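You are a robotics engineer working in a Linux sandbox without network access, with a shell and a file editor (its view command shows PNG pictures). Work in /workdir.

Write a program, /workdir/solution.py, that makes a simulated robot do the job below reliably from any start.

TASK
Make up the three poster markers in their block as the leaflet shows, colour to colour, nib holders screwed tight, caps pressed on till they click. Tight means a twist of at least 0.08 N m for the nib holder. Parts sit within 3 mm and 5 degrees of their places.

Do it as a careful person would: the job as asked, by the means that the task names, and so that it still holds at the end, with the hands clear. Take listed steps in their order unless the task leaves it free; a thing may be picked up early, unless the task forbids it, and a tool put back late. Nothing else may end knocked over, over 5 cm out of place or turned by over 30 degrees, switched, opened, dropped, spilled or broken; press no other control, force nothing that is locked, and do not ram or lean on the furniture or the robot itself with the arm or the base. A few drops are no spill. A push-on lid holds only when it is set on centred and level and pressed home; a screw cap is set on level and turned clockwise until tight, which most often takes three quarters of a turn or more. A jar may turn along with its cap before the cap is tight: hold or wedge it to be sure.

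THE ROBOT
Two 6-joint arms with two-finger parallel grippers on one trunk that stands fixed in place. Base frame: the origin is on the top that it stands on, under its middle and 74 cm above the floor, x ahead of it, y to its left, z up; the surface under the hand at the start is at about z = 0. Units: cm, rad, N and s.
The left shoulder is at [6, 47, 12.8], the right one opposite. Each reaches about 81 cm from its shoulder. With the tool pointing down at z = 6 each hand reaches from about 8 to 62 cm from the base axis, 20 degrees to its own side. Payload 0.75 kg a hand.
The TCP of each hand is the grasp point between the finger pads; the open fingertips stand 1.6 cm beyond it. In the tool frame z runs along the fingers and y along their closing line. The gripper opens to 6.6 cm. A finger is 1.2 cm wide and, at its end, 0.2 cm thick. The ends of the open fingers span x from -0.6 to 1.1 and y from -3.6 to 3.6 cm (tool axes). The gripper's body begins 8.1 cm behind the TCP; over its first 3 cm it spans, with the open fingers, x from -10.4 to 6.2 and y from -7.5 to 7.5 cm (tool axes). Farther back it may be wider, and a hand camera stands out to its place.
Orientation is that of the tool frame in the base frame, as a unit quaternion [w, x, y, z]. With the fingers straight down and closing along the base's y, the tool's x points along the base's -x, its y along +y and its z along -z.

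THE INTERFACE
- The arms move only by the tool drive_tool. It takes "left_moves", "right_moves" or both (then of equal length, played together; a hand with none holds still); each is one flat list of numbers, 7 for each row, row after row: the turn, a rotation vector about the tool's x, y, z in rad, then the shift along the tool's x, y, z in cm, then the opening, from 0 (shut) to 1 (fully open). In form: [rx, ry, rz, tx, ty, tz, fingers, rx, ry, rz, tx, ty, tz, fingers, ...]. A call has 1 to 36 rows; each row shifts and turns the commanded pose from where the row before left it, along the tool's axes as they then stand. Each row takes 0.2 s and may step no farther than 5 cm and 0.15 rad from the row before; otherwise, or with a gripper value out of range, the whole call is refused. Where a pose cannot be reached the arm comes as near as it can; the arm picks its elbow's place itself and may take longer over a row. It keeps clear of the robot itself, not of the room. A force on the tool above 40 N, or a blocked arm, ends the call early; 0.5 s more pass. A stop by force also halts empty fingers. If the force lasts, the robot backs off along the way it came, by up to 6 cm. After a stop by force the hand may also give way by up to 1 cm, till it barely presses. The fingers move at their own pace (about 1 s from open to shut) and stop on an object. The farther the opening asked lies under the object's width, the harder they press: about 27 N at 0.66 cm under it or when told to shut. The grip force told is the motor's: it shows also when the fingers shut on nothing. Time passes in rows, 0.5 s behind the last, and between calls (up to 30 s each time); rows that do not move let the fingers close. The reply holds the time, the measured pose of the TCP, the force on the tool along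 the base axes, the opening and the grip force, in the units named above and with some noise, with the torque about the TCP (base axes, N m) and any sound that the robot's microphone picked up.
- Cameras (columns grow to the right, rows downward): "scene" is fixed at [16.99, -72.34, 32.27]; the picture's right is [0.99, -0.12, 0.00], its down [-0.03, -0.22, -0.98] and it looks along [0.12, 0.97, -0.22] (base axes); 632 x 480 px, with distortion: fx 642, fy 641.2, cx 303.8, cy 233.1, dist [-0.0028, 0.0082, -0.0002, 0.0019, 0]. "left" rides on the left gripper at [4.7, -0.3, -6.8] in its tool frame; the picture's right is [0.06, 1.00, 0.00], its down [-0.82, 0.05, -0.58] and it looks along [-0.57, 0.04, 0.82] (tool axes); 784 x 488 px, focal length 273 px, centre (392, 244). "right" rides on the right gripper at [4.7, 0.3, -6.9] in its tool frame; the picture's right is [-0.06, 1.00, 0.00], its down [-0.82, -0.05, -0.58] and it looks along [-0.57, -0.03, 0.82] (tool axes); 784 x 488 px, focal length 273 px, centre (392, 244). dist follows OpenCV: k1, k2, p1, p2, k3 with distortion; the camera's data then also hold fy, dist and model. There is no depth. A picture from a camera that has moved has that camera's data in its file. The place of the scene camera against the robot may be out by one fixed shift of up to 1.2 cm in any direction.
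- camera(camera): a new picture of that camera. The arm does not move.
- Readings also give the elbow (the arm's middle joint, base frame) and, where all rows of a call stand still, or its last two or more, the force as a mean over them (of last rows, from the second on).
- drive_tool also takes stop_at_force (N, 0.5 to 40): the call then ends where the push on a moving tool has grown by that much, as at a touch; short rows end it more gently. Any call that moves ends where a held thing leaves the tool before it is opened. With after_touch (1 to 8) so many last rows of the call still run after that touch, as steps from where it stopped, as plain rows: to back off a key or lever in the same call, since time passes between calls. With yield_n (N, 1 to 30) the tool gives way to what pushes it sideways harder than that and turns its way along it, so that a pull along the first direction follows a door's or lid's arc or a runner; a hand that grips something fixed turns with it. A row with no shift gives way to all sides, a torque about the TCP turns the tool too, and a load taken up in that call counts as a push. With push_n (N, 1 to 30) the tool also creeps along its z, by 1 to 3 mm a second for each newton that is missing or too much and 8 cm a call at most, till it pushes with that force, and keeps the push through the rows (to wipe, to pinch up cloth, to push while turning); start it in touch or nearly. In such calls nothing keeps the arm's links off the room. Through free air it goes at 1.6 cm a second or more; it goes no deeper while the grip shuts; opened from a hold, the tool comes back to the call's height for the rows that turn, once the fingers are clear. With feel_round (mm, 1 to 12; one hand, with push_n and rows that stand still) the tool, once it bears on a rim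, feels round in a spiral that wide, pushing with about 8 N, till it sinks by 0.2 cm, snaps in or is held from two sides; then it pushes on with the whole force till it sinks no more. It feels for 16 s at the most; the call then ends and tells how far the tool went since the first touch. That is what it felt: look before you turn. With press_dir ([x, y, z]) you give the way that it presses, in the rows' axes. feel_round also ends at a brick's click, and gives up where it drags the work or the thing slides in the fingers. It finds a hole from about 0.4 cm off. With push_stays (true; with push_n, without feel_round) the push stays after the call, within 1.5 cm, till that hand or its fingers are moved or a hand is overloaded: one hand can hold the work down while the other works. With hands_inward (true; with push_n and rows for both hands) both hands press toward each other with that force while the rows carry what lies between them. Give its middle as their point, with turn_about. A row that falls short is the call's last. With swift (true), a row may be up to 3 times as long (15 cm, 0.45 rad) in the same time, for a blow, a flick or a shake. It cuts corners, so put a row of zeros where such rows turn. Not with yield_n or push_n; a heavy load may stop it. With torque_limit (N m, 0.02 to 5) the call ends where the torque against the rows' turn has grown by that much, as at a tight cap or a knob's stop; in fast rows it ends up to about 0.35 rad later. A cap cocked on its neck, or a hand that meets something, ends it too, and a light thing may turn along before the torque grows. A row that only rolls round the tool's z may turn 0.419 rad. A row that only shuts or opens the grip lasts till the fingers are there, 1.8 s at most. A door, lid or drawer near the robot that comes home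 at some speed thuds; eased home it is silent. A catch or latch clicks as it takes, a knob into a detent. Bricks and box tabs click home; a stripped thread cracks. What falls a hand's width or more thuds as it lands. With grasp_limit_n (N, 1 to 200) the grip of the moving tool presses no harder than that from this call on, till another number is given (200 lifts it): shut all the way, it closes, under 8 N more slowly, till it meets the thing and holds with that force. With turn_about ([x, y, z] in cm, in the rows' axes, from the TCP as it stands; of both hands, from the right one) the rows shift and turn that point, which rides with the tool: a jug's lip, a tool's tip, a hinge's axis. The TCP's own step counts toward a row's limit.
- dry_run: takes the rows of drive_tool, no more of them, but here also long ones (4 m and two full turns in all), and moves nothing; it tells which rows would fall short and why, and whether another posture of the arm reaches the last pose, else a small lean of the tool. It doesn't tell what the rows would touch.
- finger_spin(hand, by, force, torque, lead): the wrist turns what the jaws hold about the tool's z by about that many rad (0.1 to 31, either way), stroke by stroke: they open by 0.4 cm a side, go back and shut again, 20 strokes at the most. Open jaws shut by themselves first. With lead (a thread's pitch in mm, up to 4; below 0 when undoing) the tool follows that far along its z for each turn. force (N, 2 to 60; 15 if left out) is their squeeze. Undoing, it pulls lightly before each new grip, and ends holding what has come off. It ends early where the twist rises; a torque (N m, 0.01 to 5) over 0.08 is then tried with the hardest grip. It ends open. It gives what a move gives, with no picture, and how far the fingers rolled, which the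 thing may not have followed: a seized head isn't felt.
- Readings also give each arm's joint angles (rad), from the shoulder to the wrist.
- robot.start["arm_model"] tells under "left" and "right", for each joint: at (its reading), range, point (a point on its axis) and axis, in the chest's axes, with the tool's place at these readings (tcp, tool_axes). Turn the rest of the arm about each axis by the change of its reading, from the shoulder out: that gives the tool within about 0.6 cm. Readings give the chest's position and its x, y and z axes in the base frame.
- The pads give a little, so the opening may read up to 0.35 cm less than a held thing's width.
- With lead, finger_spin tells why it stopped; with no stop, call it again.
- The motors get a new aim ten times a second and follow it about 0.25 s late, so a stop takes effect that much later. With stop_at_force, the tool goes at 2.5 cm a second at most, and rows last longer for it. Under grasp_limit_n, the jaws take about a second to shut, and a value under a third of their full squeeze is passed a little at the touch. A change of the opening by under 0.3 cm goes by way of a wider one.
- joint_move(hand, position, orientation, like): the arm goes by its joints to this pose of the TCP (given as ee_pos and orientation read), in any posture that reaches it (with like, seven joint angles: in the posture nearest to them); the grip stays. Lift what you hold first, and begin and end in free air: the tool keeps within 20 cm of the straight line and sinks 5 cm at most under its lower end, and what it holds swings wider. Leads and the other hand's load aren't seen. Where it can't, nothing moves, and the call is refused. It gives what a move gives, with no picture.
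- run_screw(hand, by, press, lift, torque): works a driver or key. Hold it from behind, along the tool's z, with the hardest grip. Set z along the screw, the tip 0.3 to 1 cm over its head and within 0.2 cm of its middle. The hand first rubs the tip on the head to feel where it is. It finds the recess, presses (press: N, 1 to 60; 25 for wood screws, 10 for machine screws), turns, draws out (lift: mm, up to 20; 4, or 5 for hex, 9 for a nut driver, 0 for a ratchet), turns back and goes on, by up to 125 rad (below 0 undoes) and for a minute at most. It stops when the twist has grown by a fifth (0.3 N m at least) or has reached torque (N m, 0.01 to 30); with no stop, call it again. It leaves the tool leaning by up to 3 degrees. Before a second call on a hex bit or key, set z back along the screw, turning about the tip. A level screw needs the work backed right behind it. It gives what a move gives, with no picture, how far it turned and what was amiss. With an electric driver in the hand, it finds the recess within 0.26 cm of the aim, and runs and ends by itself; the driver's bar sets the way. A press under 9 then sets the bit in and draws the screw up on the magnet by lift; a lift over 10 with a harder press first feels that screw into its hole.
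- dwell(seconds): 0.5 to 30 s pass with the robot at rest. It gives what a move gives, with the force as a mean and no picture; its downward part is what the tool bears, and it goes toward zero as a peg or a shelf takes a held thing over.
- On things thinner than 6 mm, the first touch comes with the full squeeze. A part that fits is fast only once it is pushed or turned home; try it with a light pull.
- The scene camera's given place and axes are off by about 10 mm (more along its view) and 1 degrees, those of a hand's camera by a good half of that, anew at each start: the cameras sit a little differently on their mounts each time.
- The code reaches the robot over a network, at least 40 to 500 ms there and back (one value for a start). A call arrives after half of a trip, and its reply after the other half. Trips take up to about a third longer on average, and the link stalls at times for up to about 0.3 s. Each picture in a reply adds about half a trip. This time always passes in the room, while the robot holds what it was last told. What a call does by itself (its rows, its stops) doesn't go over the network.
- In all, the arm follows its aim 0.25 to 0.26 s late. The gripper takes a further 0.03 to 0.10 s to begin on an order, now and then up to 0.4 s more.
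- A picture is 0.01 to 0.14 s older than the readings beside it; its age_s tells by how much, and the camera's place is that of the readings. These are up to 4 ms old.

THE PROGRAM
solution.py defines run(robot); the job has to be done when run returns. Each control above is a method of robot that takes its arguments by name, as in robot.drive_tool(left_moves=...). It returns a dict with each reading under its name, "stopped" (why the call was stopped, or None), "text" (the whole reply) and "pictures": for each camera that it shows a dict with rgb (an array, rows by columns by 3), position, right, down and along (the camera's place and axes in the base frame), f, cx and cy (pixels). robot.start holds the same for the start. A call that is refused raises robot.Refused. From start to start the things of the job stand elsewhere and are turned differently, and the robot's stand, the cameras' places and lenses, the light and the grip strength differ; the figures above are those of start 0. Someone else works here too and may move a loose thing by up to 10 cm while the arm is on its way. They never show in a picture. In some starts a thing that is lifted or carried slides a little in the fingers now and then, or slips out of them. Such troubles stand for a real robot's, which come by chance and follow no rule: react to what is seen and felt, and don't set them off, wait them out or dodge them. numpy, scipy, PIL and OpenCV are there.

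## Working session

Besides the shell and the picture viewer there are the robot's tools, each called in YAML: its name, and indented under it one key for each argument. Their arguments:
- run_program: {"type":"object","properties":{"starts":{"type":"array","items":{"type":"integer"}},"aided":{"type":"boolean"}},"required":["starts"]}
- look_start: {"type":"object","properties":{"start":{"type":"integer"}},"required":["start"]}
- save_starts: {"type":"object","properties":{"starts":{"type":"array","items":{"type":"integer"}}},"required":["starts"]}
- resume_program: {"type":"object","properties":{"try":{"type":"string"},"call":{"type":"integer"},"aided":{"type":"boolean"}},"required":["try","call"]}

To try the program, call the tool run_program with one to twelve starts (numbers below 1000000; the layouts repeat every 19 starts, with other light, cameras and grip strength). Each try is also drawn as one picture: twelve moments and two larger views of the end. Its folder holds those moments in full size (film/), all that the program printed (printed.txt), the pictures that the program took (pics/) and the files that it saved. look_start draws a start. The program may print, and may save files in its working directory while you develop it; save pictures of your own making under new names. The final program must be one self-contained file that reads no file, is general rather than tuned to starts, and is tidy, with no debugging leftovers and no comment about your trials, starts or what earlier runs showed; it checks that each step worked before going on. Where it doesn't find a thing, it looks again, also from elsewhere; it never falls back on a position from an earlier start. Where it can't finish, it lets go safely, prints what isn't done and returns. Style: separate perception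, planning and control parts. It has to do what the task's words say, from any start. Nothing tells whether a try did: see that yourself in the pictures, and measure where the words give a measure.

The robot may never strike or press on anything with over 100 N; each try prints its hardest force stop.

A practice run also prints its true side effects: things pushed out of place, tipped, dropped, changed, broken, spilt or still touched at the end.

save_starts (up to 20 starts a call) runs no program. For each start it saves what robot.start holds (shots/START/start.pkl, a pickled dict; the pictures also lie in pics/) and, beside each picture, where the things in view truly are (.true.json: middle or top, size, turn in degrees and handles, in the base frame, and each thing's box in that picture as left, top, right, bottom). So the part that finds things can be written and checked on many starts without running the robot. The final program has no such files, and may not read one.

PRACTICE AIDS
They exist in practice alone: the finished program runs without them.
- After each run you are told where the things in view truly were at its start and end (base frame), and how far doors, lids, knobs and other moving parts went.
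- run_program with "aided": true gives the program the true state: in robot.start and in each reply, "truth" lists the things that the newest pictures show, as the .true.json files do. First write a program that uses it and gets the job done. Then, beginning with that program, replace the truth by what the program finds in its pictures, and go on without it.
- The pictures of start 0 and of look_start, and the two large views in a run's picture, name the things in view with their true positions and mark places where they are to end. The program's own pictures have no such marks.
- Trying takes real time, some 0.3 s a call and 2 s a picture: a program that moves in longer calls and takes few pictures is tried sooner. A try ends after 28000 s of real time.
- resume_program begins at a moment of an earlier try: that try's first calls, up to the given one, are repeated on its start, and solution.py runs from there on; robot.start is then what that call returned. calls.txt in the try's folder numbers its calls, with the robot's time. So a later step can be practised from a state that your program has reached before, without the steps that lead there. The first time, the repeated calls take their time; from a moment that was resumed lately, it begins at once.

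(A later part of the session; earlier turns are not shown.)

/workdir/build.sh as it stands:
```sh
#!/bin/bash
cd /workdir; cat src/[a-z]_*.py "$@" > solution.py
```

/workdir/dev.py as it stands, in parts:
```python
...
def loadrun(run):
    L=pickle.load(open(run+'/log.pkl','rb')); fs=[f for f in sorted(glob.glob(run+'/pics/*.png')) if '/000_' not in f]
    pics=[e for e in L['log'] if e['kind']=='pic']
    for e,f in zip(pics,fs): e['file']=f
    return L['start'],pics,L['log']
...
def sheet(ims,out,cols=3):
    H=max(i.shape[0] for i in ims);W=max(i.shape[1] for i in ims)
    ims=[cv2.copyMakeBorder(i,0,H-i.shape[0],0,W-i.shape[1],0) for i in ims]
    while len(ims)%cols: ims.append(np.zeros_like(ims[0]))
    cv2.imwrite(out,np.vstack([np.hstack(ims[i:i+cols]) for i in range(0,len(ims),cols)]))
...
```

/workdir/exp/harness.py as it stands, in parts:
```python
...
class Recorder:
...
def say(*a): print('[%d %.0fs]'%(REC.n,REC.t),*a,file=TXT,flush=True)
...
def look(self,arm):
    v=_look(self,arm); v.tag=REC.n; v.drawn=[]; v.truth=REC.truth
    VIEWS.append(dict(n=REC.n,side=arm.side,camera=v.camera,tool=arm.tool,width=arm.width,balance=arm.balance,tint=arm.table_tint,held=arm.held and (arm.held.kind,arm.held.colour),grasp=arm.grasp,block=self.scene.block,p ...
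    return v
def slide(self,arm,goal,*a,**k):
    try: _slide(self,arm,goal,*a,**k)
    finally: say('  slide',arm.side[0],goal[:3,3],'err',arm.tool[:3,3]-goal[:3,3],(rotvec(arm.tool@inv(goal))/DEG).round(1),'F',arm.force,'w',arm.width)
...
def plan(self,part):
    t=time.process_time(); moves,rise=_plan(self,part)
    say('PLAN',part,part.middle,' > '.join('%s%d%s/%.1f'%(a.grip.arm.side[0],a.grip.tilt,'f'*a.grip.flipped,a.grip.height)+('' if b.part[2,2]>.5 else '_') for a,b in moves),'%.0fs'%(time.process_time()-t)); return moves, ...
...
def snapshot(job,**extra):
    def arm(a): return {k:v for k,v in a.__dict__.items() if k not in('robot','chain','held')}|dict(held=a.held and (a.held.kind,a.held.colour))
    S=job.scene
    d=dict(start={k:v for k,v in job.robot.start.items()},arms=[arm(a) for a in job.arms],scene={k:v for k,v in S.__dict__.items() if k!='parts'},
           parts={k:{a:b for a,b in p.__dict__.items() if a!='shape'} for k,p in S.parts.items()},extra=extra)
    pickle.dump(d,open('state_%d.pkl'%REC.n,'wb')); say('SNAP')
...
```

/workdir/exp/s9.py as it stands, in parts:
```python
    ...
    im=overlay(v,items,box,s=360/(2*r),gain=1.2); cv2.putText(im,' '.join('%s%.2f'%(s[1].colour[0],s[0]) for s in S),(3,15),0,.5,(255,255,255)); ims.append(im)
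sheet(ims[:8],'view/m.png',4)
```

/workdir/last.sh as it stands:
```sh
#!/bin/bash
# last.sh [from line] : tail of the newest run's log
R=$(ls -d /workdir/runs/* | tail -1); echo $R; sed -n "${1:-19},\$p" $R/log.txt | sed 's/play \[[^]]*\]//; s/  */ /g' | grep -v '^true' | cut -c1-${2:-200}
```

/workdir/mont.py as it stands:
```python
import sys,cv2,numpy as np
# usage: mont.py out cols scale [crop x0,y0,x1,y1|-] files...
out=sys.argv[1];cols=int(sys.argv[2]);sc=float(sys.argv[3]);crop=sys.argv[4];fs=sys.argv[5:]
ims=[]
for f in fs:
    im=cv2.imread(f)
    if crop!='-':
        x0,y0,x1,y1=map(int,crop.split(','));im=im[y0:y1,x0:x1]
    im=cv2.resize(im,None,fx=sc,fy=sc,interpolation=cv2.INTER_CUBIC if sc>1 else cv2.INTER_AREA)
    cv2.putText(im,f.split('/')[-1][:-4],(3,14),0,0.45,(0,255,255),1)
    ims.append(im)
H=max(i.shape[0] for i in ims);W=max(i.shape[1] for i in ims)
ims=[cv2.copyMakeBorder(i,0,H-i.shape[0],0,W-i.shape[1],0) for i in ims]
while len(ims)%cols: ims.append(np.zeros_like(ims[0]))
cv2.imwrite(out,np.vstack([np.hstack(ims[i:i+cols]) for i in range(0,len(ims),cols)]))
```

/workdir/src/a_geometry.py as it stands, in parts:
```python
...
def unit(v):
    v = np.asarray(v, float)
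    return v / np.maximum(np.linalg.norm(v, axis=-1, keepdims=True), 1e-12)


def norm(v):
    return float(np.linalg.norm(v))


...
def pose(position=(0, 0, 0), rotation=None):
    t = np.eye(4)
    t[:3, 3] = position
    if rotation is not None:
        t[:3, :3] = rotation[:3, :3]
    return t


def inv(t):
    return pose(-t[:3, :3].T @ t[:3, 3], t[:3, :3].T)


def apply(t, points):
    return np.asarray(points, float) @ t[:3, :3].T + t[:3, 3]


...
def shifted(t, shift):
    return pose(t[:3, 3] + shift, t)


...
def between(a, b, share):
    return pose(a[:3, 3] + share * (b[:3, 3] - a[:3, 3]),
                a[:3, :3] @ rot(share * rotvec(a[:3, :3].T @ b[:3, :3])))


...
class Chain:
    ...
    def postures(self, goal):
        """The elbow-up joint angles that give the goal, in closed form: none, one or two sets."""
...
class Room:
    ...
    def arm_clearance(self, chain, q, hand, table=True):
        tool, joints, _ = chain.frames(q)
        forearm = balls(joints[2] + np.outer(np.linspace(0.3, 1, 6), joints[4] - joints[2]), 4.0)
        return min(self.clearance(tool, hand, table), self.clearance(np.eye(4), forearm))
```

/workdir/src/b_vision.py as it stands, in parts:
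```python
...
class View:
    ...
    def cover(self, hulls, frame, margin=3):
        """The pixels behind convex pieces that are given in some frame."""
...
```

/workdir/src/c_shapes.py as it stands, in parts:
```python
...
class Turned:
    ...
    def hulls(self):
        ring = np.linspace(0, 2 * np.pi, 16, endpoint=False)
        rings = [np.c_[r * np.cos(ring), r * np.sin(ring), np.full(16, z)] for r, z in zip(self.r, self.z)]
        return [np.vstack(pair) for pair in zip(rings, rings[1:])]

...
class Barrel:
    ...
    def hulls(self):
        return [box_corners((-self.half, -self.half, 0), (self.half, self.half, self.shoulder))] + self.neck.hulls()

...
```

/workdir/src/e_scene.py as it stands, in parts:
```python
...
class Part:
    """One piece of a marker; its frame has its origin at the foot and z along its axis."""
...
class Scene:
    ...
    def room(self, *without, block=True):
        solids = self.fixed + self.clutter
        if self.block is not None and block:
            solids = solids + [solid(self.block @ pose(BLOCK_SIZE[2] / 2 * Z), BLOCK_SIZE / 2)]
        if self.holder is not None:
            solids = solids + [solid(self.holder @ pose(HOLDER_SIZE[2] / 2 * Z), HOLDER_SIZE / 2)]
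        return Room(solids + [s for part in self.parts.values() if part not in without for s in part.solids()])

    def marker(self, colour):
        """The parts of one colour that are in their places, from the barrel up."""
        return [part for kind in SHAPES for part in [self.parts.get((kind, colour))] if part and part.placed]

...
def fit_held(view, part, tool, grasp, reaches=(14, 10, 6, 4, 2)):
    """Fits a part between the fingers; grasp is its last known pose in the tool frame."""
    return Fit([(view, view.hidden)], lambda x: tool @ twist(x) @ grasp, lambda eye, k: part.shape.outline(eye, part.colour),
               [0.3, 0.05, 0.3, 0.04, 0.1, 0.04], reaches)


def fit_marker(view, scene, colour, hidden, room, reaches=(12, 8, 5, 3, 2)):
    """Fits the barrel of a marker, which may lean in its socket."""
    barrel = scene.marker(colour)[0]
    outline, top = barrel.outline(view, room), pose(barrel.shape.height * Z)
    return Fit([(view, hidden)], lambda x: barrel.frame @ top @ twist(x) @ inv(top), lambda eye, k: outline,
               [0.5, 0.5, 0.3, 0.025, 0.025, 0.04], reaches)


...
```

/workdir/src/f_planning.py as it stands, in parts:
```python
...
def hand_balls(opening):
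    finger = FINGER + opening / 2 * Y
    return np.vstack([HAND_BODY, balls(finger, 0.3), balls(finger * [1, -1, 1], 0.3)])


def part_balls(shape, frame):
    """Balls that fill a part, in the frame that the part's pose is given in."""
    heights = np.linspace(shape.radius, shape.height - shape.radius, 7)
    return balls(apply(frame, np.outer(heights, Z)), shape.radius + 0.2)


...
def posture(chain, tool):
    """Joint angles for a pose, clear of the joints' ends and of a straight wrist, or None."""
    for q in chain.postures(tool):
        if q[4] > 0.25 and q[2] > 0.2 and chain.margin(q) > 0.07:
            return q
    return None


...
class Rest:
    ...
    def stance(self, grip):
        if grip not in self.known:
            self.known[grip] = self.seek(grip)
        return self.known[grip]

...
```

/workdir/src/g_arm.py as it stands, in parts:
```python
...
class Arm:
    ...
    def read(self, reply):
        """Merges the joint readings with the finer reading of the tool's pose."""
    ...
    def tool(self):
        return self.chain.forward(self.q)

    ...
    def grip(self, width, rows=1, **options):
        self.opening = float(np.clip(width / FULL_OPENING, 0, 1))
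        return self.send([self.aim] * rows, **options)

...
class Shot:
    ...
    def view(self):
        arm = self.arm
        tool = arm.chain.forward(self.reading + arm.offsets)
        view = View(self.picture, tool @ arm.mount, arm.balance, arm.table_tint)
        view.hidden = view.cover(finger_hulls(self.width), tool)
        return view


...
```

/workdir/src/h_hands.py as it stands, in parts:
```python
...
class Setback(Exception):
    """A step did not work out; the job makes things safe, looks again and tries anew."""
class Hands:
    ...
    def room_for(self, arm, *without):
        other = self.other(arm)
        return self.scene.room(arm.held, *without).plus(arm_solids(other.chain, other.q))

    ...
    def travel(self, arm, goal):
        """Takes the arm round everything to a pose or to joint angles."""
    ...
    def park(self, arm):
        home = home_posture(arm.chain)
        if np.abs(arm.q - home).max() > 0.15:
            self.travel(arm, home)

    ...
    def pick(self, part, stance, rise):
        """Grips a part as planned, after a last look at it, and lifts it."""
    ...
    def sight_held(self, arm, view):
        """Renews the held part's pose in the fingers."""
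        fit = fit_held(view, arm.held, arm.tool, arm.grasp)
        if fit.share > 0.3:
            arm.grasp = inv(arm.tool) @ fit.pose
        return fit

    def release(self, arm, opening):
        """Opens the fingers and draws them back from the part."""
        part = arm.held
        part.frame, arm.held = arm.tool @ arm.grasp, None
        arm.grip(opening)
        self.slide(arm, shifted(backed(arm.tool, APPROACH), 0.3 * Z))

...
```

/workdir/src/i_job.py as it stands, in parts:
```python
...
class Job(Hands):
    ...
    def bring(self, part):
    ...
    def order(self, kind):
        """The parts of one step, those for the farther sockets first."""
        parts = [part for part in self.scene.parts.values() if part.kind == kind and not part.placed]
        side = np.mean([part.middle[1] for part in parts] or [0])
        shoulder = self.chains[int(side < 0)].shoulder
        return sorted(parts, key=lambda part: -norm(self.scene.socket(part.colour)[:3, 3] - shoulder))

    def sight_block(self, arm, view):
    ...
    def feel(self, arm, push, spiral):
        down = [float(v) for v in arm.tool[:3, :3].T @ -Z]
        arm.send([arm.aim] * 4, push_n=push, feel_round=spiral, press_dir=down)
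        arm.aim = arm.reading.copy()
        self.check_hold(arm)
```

View /workdir/start0/pics/000_scene.png

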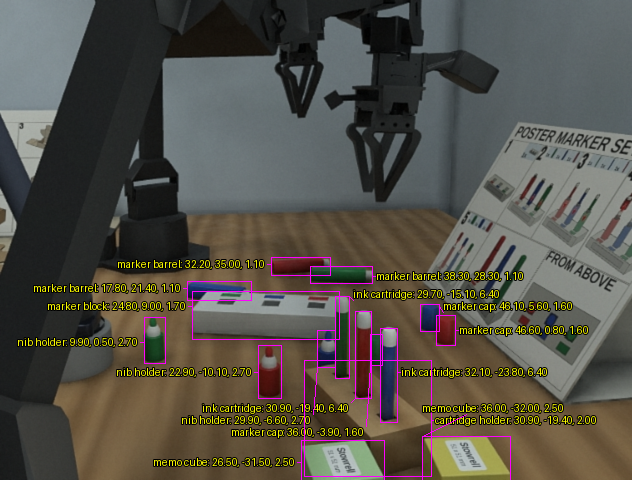

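```bash
cd /workdir && cat > exp/off.py <<'EOF'
# offline loading of a snapshot
from dev import *
import dev
class Fake:
    Refused=Exception
def load(run,n):
    d=pickle.load(open('/workdir/runs/%s/state_%d.pkl'%(run,n),'rb'))
    R=Fake(); R.start=d['start']; job=Job(R); job.scene.__dict__.update(d['scene'])
    for k,p in d['parts'].items(): job.scene.parts[k]=Part(*k,p['frame']); job.scene.parts[k].__dict__.update(p)
    for a,s in zip(job.arms,d['arms']): a.__dict__.update(s); a.held=a.held and job.scene.parts[a.held]
    return job
EOF
cat > exp/d1.py <<'EOF'
from exp.off import *
job=load('017_start60',109); S=job.scene
part=S.parts['cartridge','red']
moves,rise=job.plan(part); pick,put=moves[0]; arm=pick.grip.arm
V=pickle.load(open('runs/018_start60/rec.pkl','rb'))['views'][-1]
arm.held=part; arm.grasp=V['grasp']; arm.width=1.13
arm.reading=posture(arm.chain,V['tool'])-arm.offsets
barrel=S.marker('red')[0]
over=lambda h: pose(apply(barrel.frame,(10.2+h)*Z),put.part)@inv(arm.grasp)
print(put.part,put.tool,barrel.frame)
hand=np.vstack([hand_balls(arm.width),part_balls(part.shape,arm.grasp)])
for T in (over(1.2)@pose((-1.5,0,-1.0)),over(1.2),over(1)):
    q=posture(arm.chain,T); print(T[:3,3],q,arm.chain.postures(T))
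    if q is not None: print(job.room_for(arm).arm_clearance(arm.chain,q,hand),job.room_for(arm).arm_clearance(arm.chain,arm.q,hand))
EOF
cat py; ./py exp/d1.py
```

```text
#!/bin/bash
OMP_NUM_THREADS=1 OPENBLAS_NUM_THREADS=1 PYTHONPATH=/workdir:/workdir/exp:$PYTHONPATH exec python3 "$@"
[[ 0.356 -0.934 -0.009 22.244]
 [ 0.934  0.356 -0.002 17.498]
 [ 0.005 -0.007  1.     3.526]
 [ 0.     0.     0.     1.   ]] [[-0.287 -0.934  0.211 22.037]
 [-0.764  0.356  0.538 17.164]
 [-0.578 -0.007 -0.816 13.527]
 [ 0.     0.     0.     1.   ]] [[ 0.355 -0.935 -0.011 22.232]
 [ 0.935  0.355 -0.006 17.601]
 [ 0.009 -0.008  1.     0.786]
 [ 0.     0.     0.     1.   ]]
[22.096 17.721 23.855] None []
[21.871 17.11  22.174] [ 1.356  0.863  0.341 -0.093  1.331  0.143] [array([ 1.356,  0.863,  0.341, -0.093,  1.331,  0.143]), array([ 1.356,  0.863,  0.341,  3.048, -1.331, -2.999])]
1.001648819287499 0.37592563376628396
[21.873 17.111 21.974] [ 1.356  0.849  0.375 -0.094  1.311  0.144] [array([ 1.356,  0.849,  0.375, -0.094,  1.311,  0.144]), array([ 1.356,  0.849,  0.375,  3.048, -1.311, -2.997])]
0.8016463888835204 0.37592563376628396
```

```bash
cd /workdir && cat > exp/x2.py <<'EOF'
def sight_marker(job,arm,view,colour):
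    S=job.scene; hid=view.hidden|view.cover(arm.held.shape.hulls(),arm.tool@arm.grasp)
    stack=S.marker(colour)
    f=fit_marker(view,S,colour,hid,S.room(arm.held,stack[0]))
    if f.share>.4:
        D=f.pose@inv(stack[0].frame)
        for p in stack: p.frame=D@p.frame
    return f
def near(v,p,r=2.5):
    return [(t['name'][:7],t['centre'],t.get('tilt')) for t in v.truth or [] if 'centre' in t and norm(np.array(t['centre'][:2])-p[:2])<r]
def set_cartridge(job,arm,stance):
    part,S=arm.held,job.scene; barrel=S.marker(part.colour)[0]
    def over(h): return pose(apply(barrel.frame,(10.2+h)*Z),stance.part)@inv(arm.grasp)
    def rel(): return apply(inv(barrel.frame),(arm.tool@arm.grasp)[:3,3])-10.2*Z
    T=over(1.0); back=-unit(T[:3,2]*[1,1,0])
    job.travel(arm,shifted(T,3*back+1.5*T[:3,1]))
    v=job.look(arm); job.sight_held(arm,v); job.sight_block(arm,v); sight_marker(job,arm,v,part.colour); say(near(v,barrel.middle,5))
    for k in range(3):
        job.slide(arm,over(.9))
        v=job.look(arm); job.sight_held(arm,v); sight_marker(job,arm,v,part.colour); say('rel',rel(),near(v,barrel.middle))
        job.slide(arm,over(.3),within=.08); say('rel',rel())
        job.slide(arm,over(-.6),step=.3,learn=False); say('rel',rel())
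        v=job.look(arm); fit_held(v,part,arm.tool,arm.grasp); say(near(v,barrel.middle))
        if rel()[2]<-.35: break
        job.feel(arm,3,4); say('rel',rel())
        v=job.look(arm); fit_held(v,part,arm.tool,arm.grasp); say(near(v,barrel.middle))
        if rel()[2]<-.35: break
    else: raise Setback('not in')
    job.slide(arm,over(stance.part[2,3]-11.0),step=1,learn=False); say('rel',rel())
    job.release(arm,stance.opening); part.frame=barrel.frame@pose(.4*Z)
    v=job.look(arm); say(near(v,barrel.middle))
Job.set_cartridge=set_cartridge
def experiment(job):
    for part in job.order('cartridge'):
        job.bring(part); snapshot(job)
    for a in job.arms: job.park(a)
    snapshot(job)
EOF
./build.sh exp/harness.py exp/x2.py; cat cfg.txt
```

```text
{'resume':('017_start60',109)}
```

resume_program:
  try: "017_start60"
  call: 109
  aided: true

```text
start 60: the program ran to its end; ended at 206 s after 9 calls; force stops 0; side effects: poster ink red is still touched; picture: runs/019_start60/film.png
truly, at the start (base frame, cm): marker block middle [27.3, 15.3, 1.7], turned -21.0 degrees; marker barrel middle [27.8, 39.0, 1.1], turned -97.0 degrees; ink cartridge middle [39.9, -15.3, 6.4], turned -101.0 degrees; marker barrel middle [27.1, 28.3, 1.1], turned -90.0 degrees; ink cartridge middle [39.0, -19.8, 6.4], turned -101.0 degrees; marker barrel middle [42.2, 26.0, 1.1], turned -88.0 degrees; ink cartridge middle [40.8, -10.9, 6.4], turned -101.0 degrees; nib holder middle [31.0, 3.8, 2.7], turned -161.0 degrees; marker cap middle [23.5, 4.3, 1.6], turned 93.0 degrees; nib holder middle [25.6, -6.2, 2.7], turned 156.0 degrees; marker cap middle [29.3, -15.1, 1.6], turned 156.0 degrees; nib holder middle [15.5, -10.4, 2.7], turned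 -173.0 degrees; marker cap middle [36.3, 0.1, 1.6], turned -60.0 degrees; cartridge holder middle [39.9, -15.3, 2.0], turned -101.0 degrees; marker leaflet middle [58.9, 9.9, 13.3], turned -91.0 degrees; memo cube middle [36.0, -27.0, 2.5], turned -94.0 degrees
truly, at the end (base frame, cm): marker block middle [27.3, 15.3, 1.7], turned -21.0 degrees; marker barrel middle [21.4, 17.5, 5.9], turned -20.0 degrees; ink cartridge middle [19.0, 14.9, 17.3], turned -104.0 degrees; marker barrel middle [27.3, 15.3, 5.9], turned -21.0 degrees; ink cartridge middle [39.0, -19.8, 6.4], turned -101.0 degrees; marker barrel middle [33.1, 13.1, 5.9], turned 159.0 degrees; ink cartridge middle [40.8, -10.9, 6.4], turned -101.0 degrees; marker cap middle [29.3, -15.1, 1.6], turned 156.0 degrees; marker cap middle [36.3, 0.1, 1.6], turned -60.0 degrees; marker leaflet middle [58.9, 9.9, 13.3], turned -91.0 degrees; cartridge holder middle [39.9, -15.3, 2.0], turned -101.0 degrees
EXC
```

```bash
cd /workdir && ./last.sh 1 260
```

```text
/workdir/runs/019_start60
[109 0s] PLAN red cartridge [ 40.6 -15.66 6.35] r35/9.0 2s
[111 195s] fit_loose [-0.14 0.44 -0.26] [-0.4 0.18 0.91] share 0.76 n 39 sig [0.04 0.16 0.05]
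[112 197s] slide r [ 39.98 -16.66 12.16] err [ 0.11 -0.03 -0.02] [-0. 0.2 -0.1] F [-2.3 -1.7 -0.9] w 3.51
[113 198s] slide r [ 40.35 -15.48 10.34] err [ 0.03 -0.07 0.01] [-0.2 -0.2 0.1] F [-2.7 -3.5 -0.2] w 3.51
[115 201s] slide r [ 40.38 -15.54 15.07] err [-0.08 -0.02 -0.49] [-0.3 0.5 0.1] F [-3. -2.6 -4.7] w 1.11
[116 201s] fit_held [-0.1 -0.01 -0.06] [ 0.37 -4.26 -0.12] share 0.71 n 48 sig [0.03 0.02 0.04]
[118 206s] fit_held [ 0.19 -0.02 -0.25] [-0.25 -0.01 0.53] share 0.65 n 45 sig [0.07 0.02 0.09]
[118 206s] fit_block None
[118 206s] fit_marker [-0.29 0.04 -0.22] [-0.04 -0.13 -0.13] share 0.85 n 33 sig [0.2 0.05 0.25]
[118 206s] [('marker ', [21.4, 17.5, 5.9], 0), ('ink car', [19.0, 14.9, 17.3], 3)]
[118 206s] slide r [21.8 17.12 21.45] err [-2.29 -2.1 -0.19] [-0.7 -0.4 -0.3] F [0. 2.4 0.8] w 1.13
[118 206s] ine 1795, in run
 try: experiment(job)
 ~~~~~~~~~~^^^^^
 File "solution.py", line 1832, in experiment
 job.bring(part); snapshot(job)
 ~~~~~~~~~^^^^^^
 File "solution.py", line 1673, in bring
 getattr(self, "set_" + part.kind.split()[0])(arm, put)
 ~~~~~~~~~~~~~~~~~~~~~~~~~~~~~~~~~~~~~~~~~~~~^^^^^^^^^^
 File "solution.py", line 1816, in set_cartridge
 job.slide(arm,over(.9))
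 ~~~~~~~~~^^^^^^^^^^^^^^
 File "solution.py", line 1768, in slide
 try: _slide(self,arm,goal,*a,**k)
 ~~~~~~^^^^^^^^^^^^^^^^^^^^^^
 File "solution.py", line 1524, in slide
 raise Setback(f"the {arm.side} arm does not reach")
<run_path>.Setback: the right arm does not reach
```

```bash
cd /workdir && python3 - <<'EOF'
s=open('exp/x2.py').read()
s=s.replace("""    def over(h): return pose(apply(barrel.frame,(10.2+h)*Z),stance.part)@inv(arm.grasp)
""","""    def over(h):
        exact=stance.part@inv(arm.grasp)
        for share in (1,.6,.3,0):
            T=pose(rotation=between(stance.tool,exact,share)); T=shifted(T,apply(barrel.frame,(10.2+h)*Z)-(T@arm.grasp)[:3,3])
            if posture(arm.chain,T) is not None: break
        if share<1: say('share',share)
        return T
""")
open('exp/x2.py','w').write(s)
EOF
./build.sh exp/harness.py exp/x2.py
```

```text
(no output)
```

resume_program:
  try: "017_start60"
  call: 109
  aided: true

```text
start 60: the program ran to its end; ended at 370 s after 86 calls; force stops 0; side effects: none; picture: runs/020_start60/film.png
truly, at the start (base frame, cm): marker block middle [27.3, 15.3, 1.7], turned -21.0 degrees; marker barrel middle [27.8, 39.0, 1.1], turned -97.0 degrees; ink cartridge middle [39.9, -15.3, 6.4], turned -101.0 degrees; marker barrel middle [27.1, 28.3, 1.1], turned -90.0 degrees; ink cartridge middle [39.0, -19.8, 6.4], turned -101.0 degrees; marker barrel middle [42.2, 26.0, 1.1], turned -88.0 degrees; ink cartridge middle [40.8, -10.9, 6.4], turned -101.0 degrees; nib holder middle [31.0, 3.8, 2.7], turned -161.0 degrees; marker cap middle [23.5, 4.3, 1.6], turned 93.0 degrees; nib holder middle [25.6, -6.2, 2.7], turned 156.0 degrees; marker cap middle [29.3, -15.1, 1.6], turned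 156.0 degrees; nib holder middle [15.5, -10.4, 2.7], turned -173.0 degrees; marker cap middle [36.3, 0.1, 1.6], turned -60.0 degrees; cartridge holder middle [39.9, -15.3, 2.0], turned -101.0 degrees; marker leaflet middle [58.9, 9.9, 13.3], turned -91.0 degrees; memo cube middle [36.0, -27.0, 2.5], turned -94.0 degrees
truly, at the end (base frame, cm): marker block middle [27.3, 15.3, 1.7], turned -21.0 degrees; marker barrel middle [21.4, 17.5, 5.9], turned -21.0 degrees; ink cartridge middle [20.4, 9.0, 2.5], turned -12.0 degrees; marker barrel middle [27.3, 15.3, 5.9], turned -21.0 degrees; ink cartridge middle [21.5, 6.6, 0.6], turned 169.0 degrees; marker barrel middle [33.1, 13.1, 5.9], turned 159.0 degrees; ink cartridge middle [39.7, 23.7, 0.6], turned 5.0 degrees; nib holder middle [31.0, 3.8, 2.7], turned -161.0 degrees; marker cap middle [23.6, 4.1, 1.6], turned 94.0 degrees; nib holder middle [25.6, -6.2, 2.7], turned 156.0 degrees; marker cap middle [29.3, -15.1, 1.6], turned 156.0 degrees; nib holder middle [15.5, -10.4, 2.7], turned -173.0 degrees; marker cap middle [36.3, 0.1, 1.6], turned -60.0 degrees; memo cube middle [26.0, -36.0, 2.5], turned -85.0 degrees; memo cube middle [35.5, -36.5, 2.5], turned -96.0 degrees; memo cube middle [26.5, -26.5, 2.5], turned -87.0 degrees
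```

```bash
cd /workdir && ./last.sh 1 260
```

```text
/workdir/runs/020_start60
[109 0s] PLAN red cartridge [ 40.6 -15.66 6.35] r35/9.0 2s
[111 196s] fit_loose [-0.15 0.51 -0.28] [-0.64 0.11 1.15] share 0.85 n 44 sig [0.04 0.15 0.04]
[112 197s] slide r [ 39.96 -16.57 12.15] err [ 0.08 -0.14 -0.29] [-0.2 0.1 0.1] F [-3.8 -2. -2.4] w 3.51
[113 199s] slide r [ 40.33 -15.4 10.33] err [ 0.01 -0.09 -0.02] [-0.2 0.1 0.3] F [-3. -3.6 -0.4] w 3.51
[115 202s] slide r [ 40.37 -15.46 15.03] err [-0.14 0.03 -0.51] [-0.3 0.7 0.1] F [-2.1 -2.1 -3.2] w 1.11
[116 202s] fit_held [-0.01 0. -0.14] [ 0.11 -3.61 -0.07] share 0.73 n 50 sig [0.03 0.02 0.04]
[116 202s] share 0.3
[118 206s] fit_held [ 0.23 -0.03 -0.32] [-0.24 -1.21 0.53] share 0.67 n 45 sig [0.06 0.02 0.09]
[118 206s] fit_block None
[118 206s] fit_marker [-0.25 0.02 -0.18] [ 0.12 -0.12 0.29] share 0.84 n 32 sig [0.21 0.05 0.25]
[118 206s] [('marker ', [21.4, 17.5, 5.9], 0), ('ink car', [18.8, 14.6, 17.5], 1)]
[118 206s] share 0.3
[119 208s] slide r [21.73 16.73 21.38] err [-0.02 0.04 0.32] [ 0.1 -0.4 -0.3] F [ -3.8 -14.5 -4.6] w 1.11
[120 208s] fit_held [ 0.01 0.04 -0.05] [ 0.52 -1.99 -0.28] share 0.67 n 44 sig [0.07 0.01 0.1 ]
[120 208s] fit_marker [-0.01 0.03 -0.03] [ 0.26 -0.03 -0.28] share 0.86 n 25 sig [0.09 0.01 0.11]
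[120 208s] rel [ 0.38 -0.11 1.32] [('marker ', [21.4, 17.5, 5.9], 0), ('ink car', [21.2, 16.8, 17.7], 1)]
[120 208s] share 0.3
[122 211s] slide r [21.6 16.57 20.69] err [ 0.05 -0.01 -0.06] [ 0.4 -0.4 0.1] F [ 2.8 16.4 10.6] w 1.11
[122 211s] rel [ 0.09 -0.1 0.25]
[122 211s] share 0.3
[123 213s] slide r [21.61 16.58 19.79] err [0.03 0.14 0.85] [ 1.3 -0.1 -0.1] F [ 1.8 11.6 11.3] w 1.13
[123 213s] rel [0.36 0.08 0.27]
[124 213s] fit_held [-0.01 0.01 -0.12] [ 0.45 0.95 -0.23] share 0.66 n 44 sig [0.06 0.01 0.09]
[124 213s] [('marker ', [21.4, 17.5, 5.9], 0), ('ink car', [21.1, 16.7, 16.7], 0)]
[125 230s] << drive_tool {'push_n': 3, 'feel_round': 4} the right tool went since the first touch: [0.31, -0.05, -0.35]
[125 230s] rel [ 0.66 -0.28 -0.07]
[126 230s] fit_held [-0.06 -0.03 -0.17] [-0.78 4.54 0.41] share 0.59 n 40 sig [0.17 0.01 0.13]
[126 230s] [('marker ', [21.5, 17.4, 5.9], 1), ('ink car', [21.3, 16.6, 16.7], 3)]
[126 230s] share 0.3
[127 231s] slide r [21.6 16.56 21.29] err [ 0.19 -0.22 -1. ] [-1.5 0.2 0. ] F [0.6 2. 5.3] w 1.13
[128 231s] fit_held [-0.15 -0.03 -0.48] [-0.7 -1.25 0.32] share 0.65 n 44 sig [0.07 0.01 0.09]
[128 231s] fit_marker [-0.18 -0.17 0.09] [ 0.59 0.06 -0.14] share 0.97 n 35 sig [0.07 0.01 0.1 ]
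[128 231s] rel [-0.12 -0.03 0.29] [('marker ', [21.5, 17.3, 5.9], 2), ('ink car', [21.2, 16.3, 16.8], 1)]
[128 231s] share 0.3
[131 236s] slide r [21.76 16.3 20.28] err [-0.03 -0.05 -0.05] [-0.3 -0.2 -0.1] F [0.2 5.8 7.7] w 1.13
[131 236s] rel [-0.08 -0.04 0.25]
[131 236s] share 0.6
[132 238s] slide r [21.87 16.69 19.41] err [-0.04 -0.08 0.88] [ 0.7 -0.2 0.1] F [-0.8 -3.8 7.3] w 1.13
[132 238s] rel [0.04 0.03 0.28]
[133 238s] fit_held [ 0.03 0. -0.05] [ 0.07 -0.88 -0.03] share 0.67 n 45 sig [0.06 0.01 0.09]
[133 238s] [('marker ', [21.5, 17.4, 5.9], 1), ('ink car', [21.2, 16.4, 16.7], 1)]
[134 255s] << drive_tool {'push_n': 3, 'feel_round': 4} right hand out of reach, approached as far as the arm can: row 3, 4 (row 3: the arm is stretched; short by 0.0 cm and 0.0 rad) | the right tool went since the first touch: [-0.41, 0.09, -0.14]
[134 255s] rel [-0.05 0.42 0.13]
[135 255s] fit_held [-0.05 0.04 -0.15] [ 1.46 -1.19 -0.54] share 0.62 n 42 sig [0.06 0.01 0.09]
[135 255s] [('marker ', [21.4, 17.5, 5.9], 1), ('ink car', [20.9, 16.5, 16.7], 1)]
[135 255s] share 0.3
[136 256s] slide r [21.76 16.29 20.88] err [-0.22 0.27 -0.78] [-0.5 0.1 0.2] F [ 3.3 13.4 13.7] w 1.13
[137 256s] fit_held [-0.06 0.03 -0.15] [ 1.21 -0.43 -0.46] share 0.64 n 45 sig [0.06 0.01 0.09]
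[137 256s] fit_marker [ 0.22 0.14 -0.03] [-0.7 0.15 -0.28] share 1.00 n 36 sig [0.07 0.01 0.1 ]
[137 256s] rel [-0.09 -0.04 0.3 ] [('marker ', [21.4, 17.5, 5.9], 0), ('ink car', [21.0, 16.5, 16.7], 1)]
[137 256s] share 0.3
[138 258s] slide r [21.59 16.58 20.09] err [-0.01 -0.02 0.01] [-0.3 0.3 0.1] F [-1.5 -7.1 3.3] w 1.13
[138 258s] rel [-0.08 0.02 0.3 ]
[138 258s] share 0.3
[139 260s] slide r [21.59 16.59 19.19] err [-0.05 0.12 0.86] [ 1.2 -0.3 0.3] F [ 2.6 13.1 17.8] w 1.13
[139 260s] rel [0.3 0.11 0.28]
[140 260s] fit_held [-0.08 0.01 0.04] [ 0.35 3.1 -0.14] share 0.62 n 44 sig [0.06 0.01 0.08]
[140 260s] [('marker ', [21.4, 17.5, 5.9], 1), ('ink car', [21.0, 16.6, 16.7], 1)]
[141 273s] << drive_tool {'push_n': 3, 'feel_round': 4} the right tool went since the first touch: [0.34, -0.44, -1.21] | stopped in row 4 (right hand): it sank and bears again, or is held from two sides; the commanded pose is now the measured one
[141 273s] rel [-0.28 -0.39 -0.93]
[142 273s] fit_held [-0.16 -0.02 -0.22] [-0.99 0.75 0.35] share 0.59 n 42 sig [0.07 0.01 0.1 ]
[142 273s] [('marker ', [21.5, 17.5, 5.9], 1), ('ink car', [21.3, 16.2, 15.8], 1)]
[143 276s] slide r [22.05 17.49 12.36] err [-0.09 -0.17 0.97] [ 0.5 0. -0.1] F [ -3.3 -11. 1.8] w 1.13
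[143 276s] rel [-0.12 0.05 -6.51]
[145 279s] slide r [21.26 15.4 17.38] err [ 0.01 -0.11 -0.76] [-1.1 0.1 -0.1] F [ 2.5 13.1 2.7] w 2.33
[146 279s] [('marker ', [21.5, 17.6, 5.9], 2)]
[146 279s] SNAP
[146 279s] PLAN green cartridge [ 41.51 -11.18 6.35] l35/9.0 1s
[149 290s] fit_loose [ 0.17 -0.42 -0.17] [-0.93 -0.45 1.33] share 0.79 n 52 sig [0.06 0.08 0.05]
[150 292s] slide l [ 40.64 -10.34 12.22] err [ 0.04 -0.16 -0.28] [ 0.3 0.3 -0. ] F [ 2. -5.3 1.9] w 3.51
[153 296s] slide l [ 41.44 -11.33 10.43] err [-0.01 0.14 -0.19] [0.3 0.3 0.1] F [-2.5 3.7 -0.7] w 3.51
[155 299s] slide l [ 41.45 -11.22 14.96] err [-0.03 0.02 0.22] [-0.4 -0.1 0.1] F [ 5.6 -9.5 3.7] w 1.11
[156 299s] fit_held [-0.04 0. -0.16] [ 0.47 1.62 -0.35] share 0.72 n 42 sig [0.08 0.02 0.1 ]
[158 303s] fit_held [ 0.19 -0.02 -0.25] [-0.64 -5.73 0.77] share 0.55 n 38 sig [0.08 0.02 0.1 ]
[158 303s] fit_block None
[158 303s] fit_marker [-0.12 -0. -0.07] [-0.27 0.04 0.74] share 0.75 n 27 sig [0.19 0.04 0.21]
[158 303s] [('marker ', [33.1, 13.1, 5.9], 0), ('ink car', [35.6, 16.2, 17.6], 2)]
[159 305s] slide l [33.73 13.14 21.51] err [ 0.16 0.11 -0.14] [-0.2 0.1 0. ] F [-2. 1.9 -3.8] w 1.09
[160 305s] fit_held [-0. 0.02 -0.05] [ 0.37 -2.8 -0.32] share 0.56 n 38 sig [0.08 0.02 0.12]
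[160 305s] fit_marker [ 0.11 -0.01 -0.14] [-0.43 -0.07 -0.44] share 0.95 n 24 sig [0.09 0.02 0.1 ]
[160 305s] rel [0.21 0.06 0.95] [('marker ', [33.1, 13.1, 5.9], 0), ('ink car', [33.5, 13.8, 17.5], 3)]
[163 309s] slide l [33.66 13.04 20.73] err [0.01 0.01 0.03] [ 0.1 -0.1 0.1] F [-6.4 4.5 -5.2] w 1.11
[163 309s] rel [-0.04 0.02 0.33]
[164 311s] slide l [33.65 13.04 19.83] err [ 0.13 -0.14 0.31] [-0.3 -0.3 0.1] F [ 4.9 -3.8 3.5] w 1.09
[164 311s] rel [ 0.12 0.22 -0.29]
[165 311s] fit_held [-0.24 -0. 0.33] [-0.34 0.54 0.18] share 0.67 n 46 sig [0.03 0.01 0.03]
[165 311s] [('marker ', [33.0, 13.0, 5.9], 1), ('ink car', [33.5, 13.6, 16.4], 6)]
[166 321s] << drive_tool {'push_n': 3, 'feel_round': 4} the left tool went since the first touch: [0.08, 0.32, -5.95]
[166 321s] rel [-0.27 0.43 -6.84]
[167 321s] fit_held [-0.02 -0.03 -0.17] [-0.3 4.73 0.27] share 0.61 n 44 sig [0.03 0.01 0.03]
[167 321s] [('marker ', [33.0, 12.9, 5.9], 2), ('ink car', [33.9, 14.4, 9.9], 17)]
[168 322s] slide l [33.63 13.04 13.05] err [ 0.29 0.19 -0.1 ] [-0.1 -0.3 0.4] F [5.1 2.2 9.9] w 1.13
[168 322s] rel [-0.29 0.25 -7.48]
[170 325s] slide l [34.31 14.99 17.2 ] err [-0.26 0.07 -1.22] [ 0.6 1.4 -0.3] F [-5.5 3.3 -3.6] w 2.33
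[171 325s] [('marker ', [33.1, 13.1, 5.9], 0)]
[171 325s] SNAP
[171 325s] PLAN blue cartridge [ 39.71 -20.03 6.35] r35/9.0 1s
[174 335s] fit_loose [ 0.18 0.13 -0.21] [0.04 0.59 0.46] share 0.89 n 58 sig [0.1 0.01 0.03]
[175 336s] slide r [ 38.32 -19.98 12.19] err [0.06 0.01 0.14] [ 0.5 -0.2 -0.2] F [-0.8 -2.1 -1.9] w 3.55
[176 338s] slide r [ 39.58 -19.92 10.39] err [ 0.12 -0.01 0.09] [ 0.2 0. -0.3] F [1.1 1.1 1.3] w 3.55
[178 341s] slide r [ 39.68 -19.85 15.14] err [-0.05 0.01 -0.42] [-0.3 0.5 0.3] F [3.4 4.9 1. ] w 1.13
[179 341s] fit_held [ 0.13 -0. -0.5 ] [ 0.21 -5.14 -0.09] share 0.67 n 46 sig [0.06 0.01 0.08]
[179 341s] share 0.3
[181 345s] fit_held [ 0.01 0. -0. ] [ 0.1 -0.49 -0.05] share 0.64 n 44 sig [0.05 0.01 0.09]
[181 345s] fit_block None
[181 345s] fit_marker [-0.54 0.12 0.04] [0.91 0.98 2.21] share 0.82 n 31 sig [0.18 0.04 0.22]
[181 345s] [('marker ', [27.3, 15.3, 1.7], 0), ('marker ', [27.3, 15.3, 5.9], 0), ('ink car', [24.7, 12.2, 17.5], 2)]
[181 345s] share 0.6
[182 347s] slide r [27.48 14.65 21.72] err [-0.12 0.18 -0.92] [-0.6 0.1 -0.2] F [1.8 7.1 4.5] w 1.13
[183 347s] fit_held [-0.03 0. 0.06] [-0.02 1.52 0.02] share 0.59 n 40 sig [0.05 0.01 0.09]
[183 347s] fit_marker [ 0.3 -0.01 -0.16] [-1.31 -0.38 -1.37] share 0.89 n 24 sig [0.07 0.02 0.11]
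[183 347s] rel [-0.47 0.17 0.1 ] [('marker ', [27.3, 15.3, 1.7], 0), ('marker ', [27.3, 15.3, 5.9], 0), ('ink car', [26.7, 14.5, 16.8], 3)]
[183 347s] share 0.6
[186 352s] slide r [27.59 14.96 20.99] err [-0.1 -0.06 0.32] [0.1 0.2 0.2] F [-1.1 -0.9 1.9] w 1.13
[186 352s] rel [-0.09 0.12 0.62]
[186 352s] share 0.6
[187 354s] slide r [27.6 14.96 20.09] err [0.15 0.05 0.64] [ 0.8 -0.6 0. ] F [ 5.7 14.8 12.4] w 1.13
[187 354s] rel [ 0.27 -0.17 0.05]
[188 354s] fit_held [-0.06 0.01 -0.05] [-0.06 4.96 0.07] share 0.68 n 47 sig [0.05 0.01 0.08]
[188 354s] [('marker ', [27.3, 15.3, 1.7], 0), ('marker ', [27.2, 15.2, 5.9], 1), ('ink car', [27.0, 14.6, 16.7], 7)]
[189 361s] << drive_tool {'push_n': 3, 'feel_round': 4} the right tool went since the first touch: [-0.41, -0.24, -7.79] | stopped in row 4 (right hand): it sank and bears again, or is held from two sides; the commanded pose is now the measured one
[189 361s] rel [-0.42 0.21 -7.76]
[190 361s] fit_held [-0.05 0.06 -0.25] [-1.15 4.77 1.01] share 0.34 n 20 sig [0.15 0.03 0.23]
[190 361s] [('marker ', [27.3, 15.3, 1.7], 0), ('marker ', [27.3, 15.5, 6.0], 3), ('ink car', [26.5, 13.8, 9.1], 17)]
[191 362s] slide r [27.83 15.16 13.27] err [-0.32 0.09 0.29] [0.2 0.2 0.1] F [0.9 5.7 3.2] w 1.13
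[191 362s] rel [-0.01 0.37 -7.13]
[193 365s] slide r [26.63 13.04 17.49] err [-0.1 -0.22 -0.67] [-0.8 0.2 -0.1] F [-2. -3.2 -2.5] w 2.33
[194 365s] [('marker ', [27.3, 15.3, 1.7], 0), ('marker ', [27.3, 15.3, 5.9], 0)]
[194 365s] SNAP
[195 370s] SNAP
```

```bash
cd /workdir && R=runs/020_start60; ./py mont.py view/m.jpg 2 0.75 - $R/f116.jpg $R/f118.jpg $R/f120.jpg $R/f160.jpg
```

```text
(no output)
```

View /workdir/view/m.jpg

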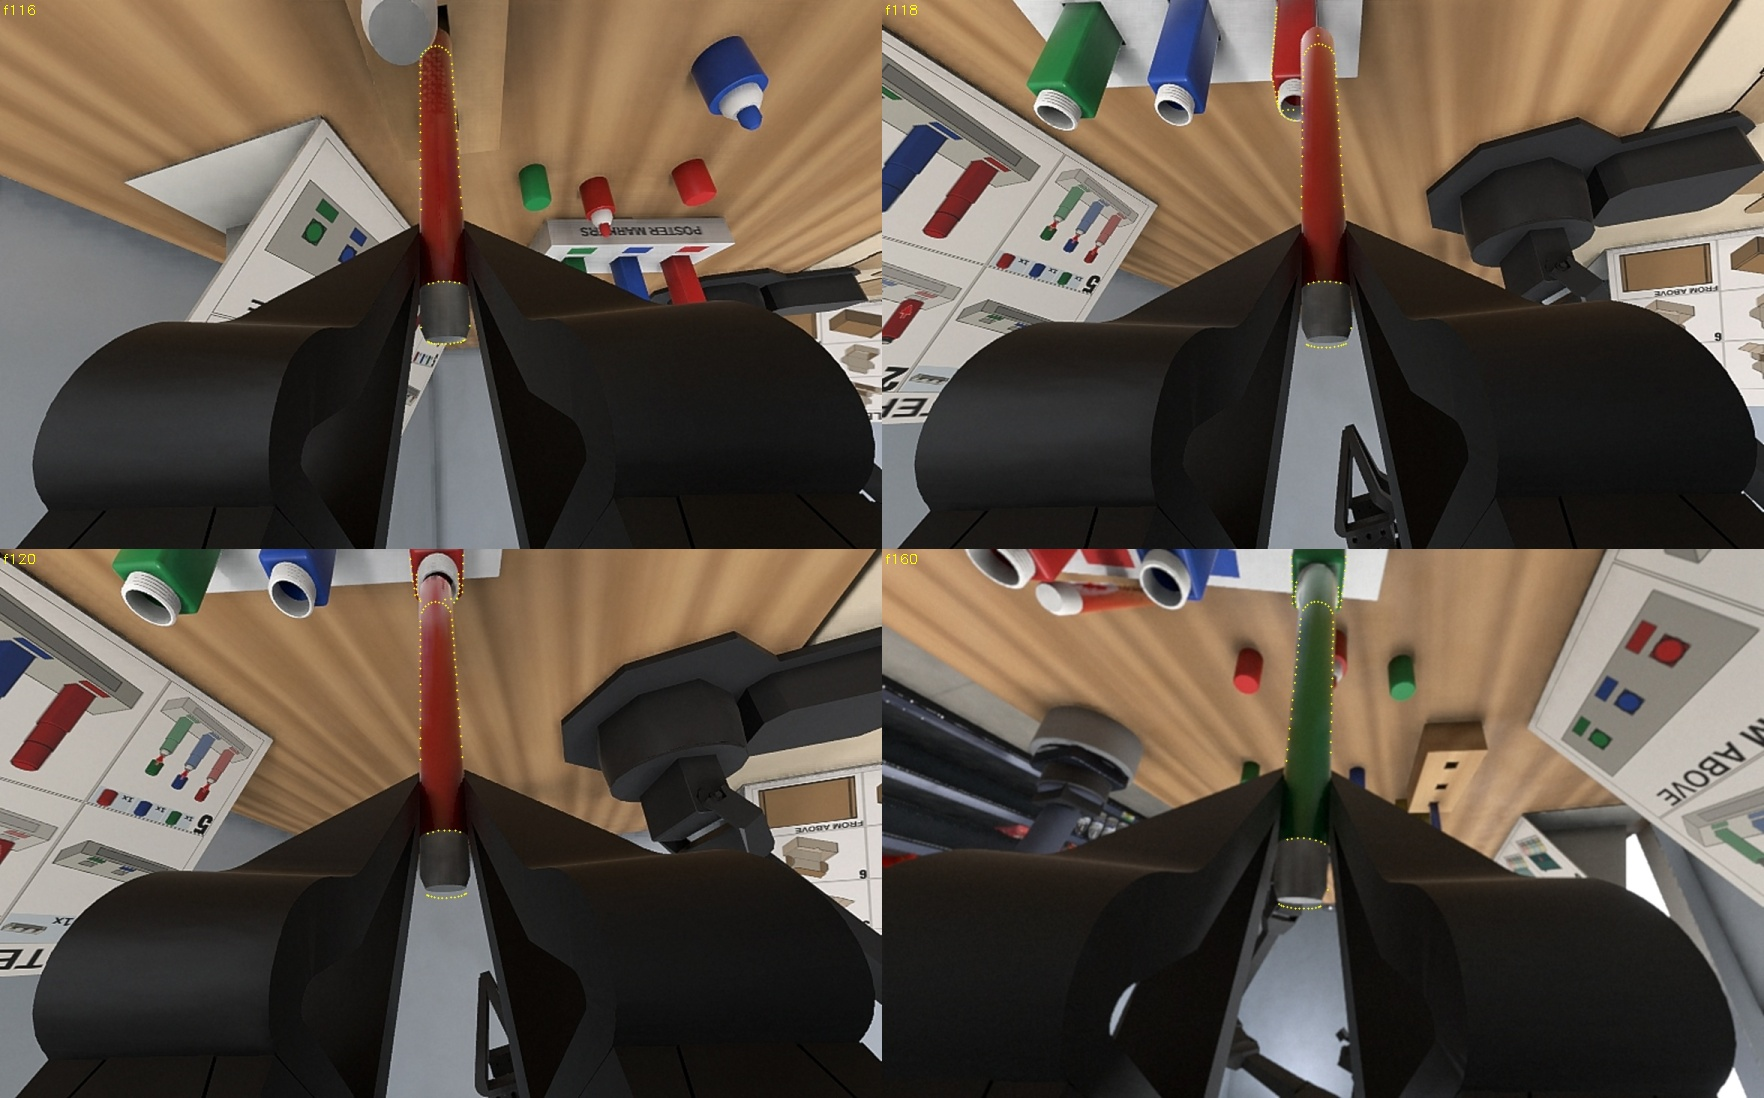

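```bash
cd /workdir && R=runs/020_start60; ls $R/pics | grep png | tr '\n' ' '; cat > exp/d2.py <<'EOF'
from dev import *
import sys
R='runs/020_start60'
fs=sorted(f for f in glob.glob(R+'/pics/*.png') if '/000_' not in f)
ims=[]
for f in fs:
    im=cv2.imread(f)[0:130,340:445]
    z=cv2.resize(np.clip(im*1.2,0,255).astype(np.uint8),None,fx=2.5,fy=2.5,interpolation=cv2.INTER_CUBIC); cv2.putText(z,f[-14:-4],(2,318),0,.5,(0,255,255)); ims.append(z)
sheet(ims,'view/m.png',7)
EOF
./py exp/d2.py
```

```text
137_right.png 142_right.png 144_right.png 147_right.png 151_right.png 154_right.png 156_right.png 161_right.png 164_right.png 166_right.png 169_right.png 172_right.png 176_right.png 180_left.png 187_left.png 189_left.png 191_left.png 197_left.png 199_left.png 204_left.png 207_right.png 213_right.png 215_right.png 217_right.png 222_right.png 225_right.png 229_right.png 
```

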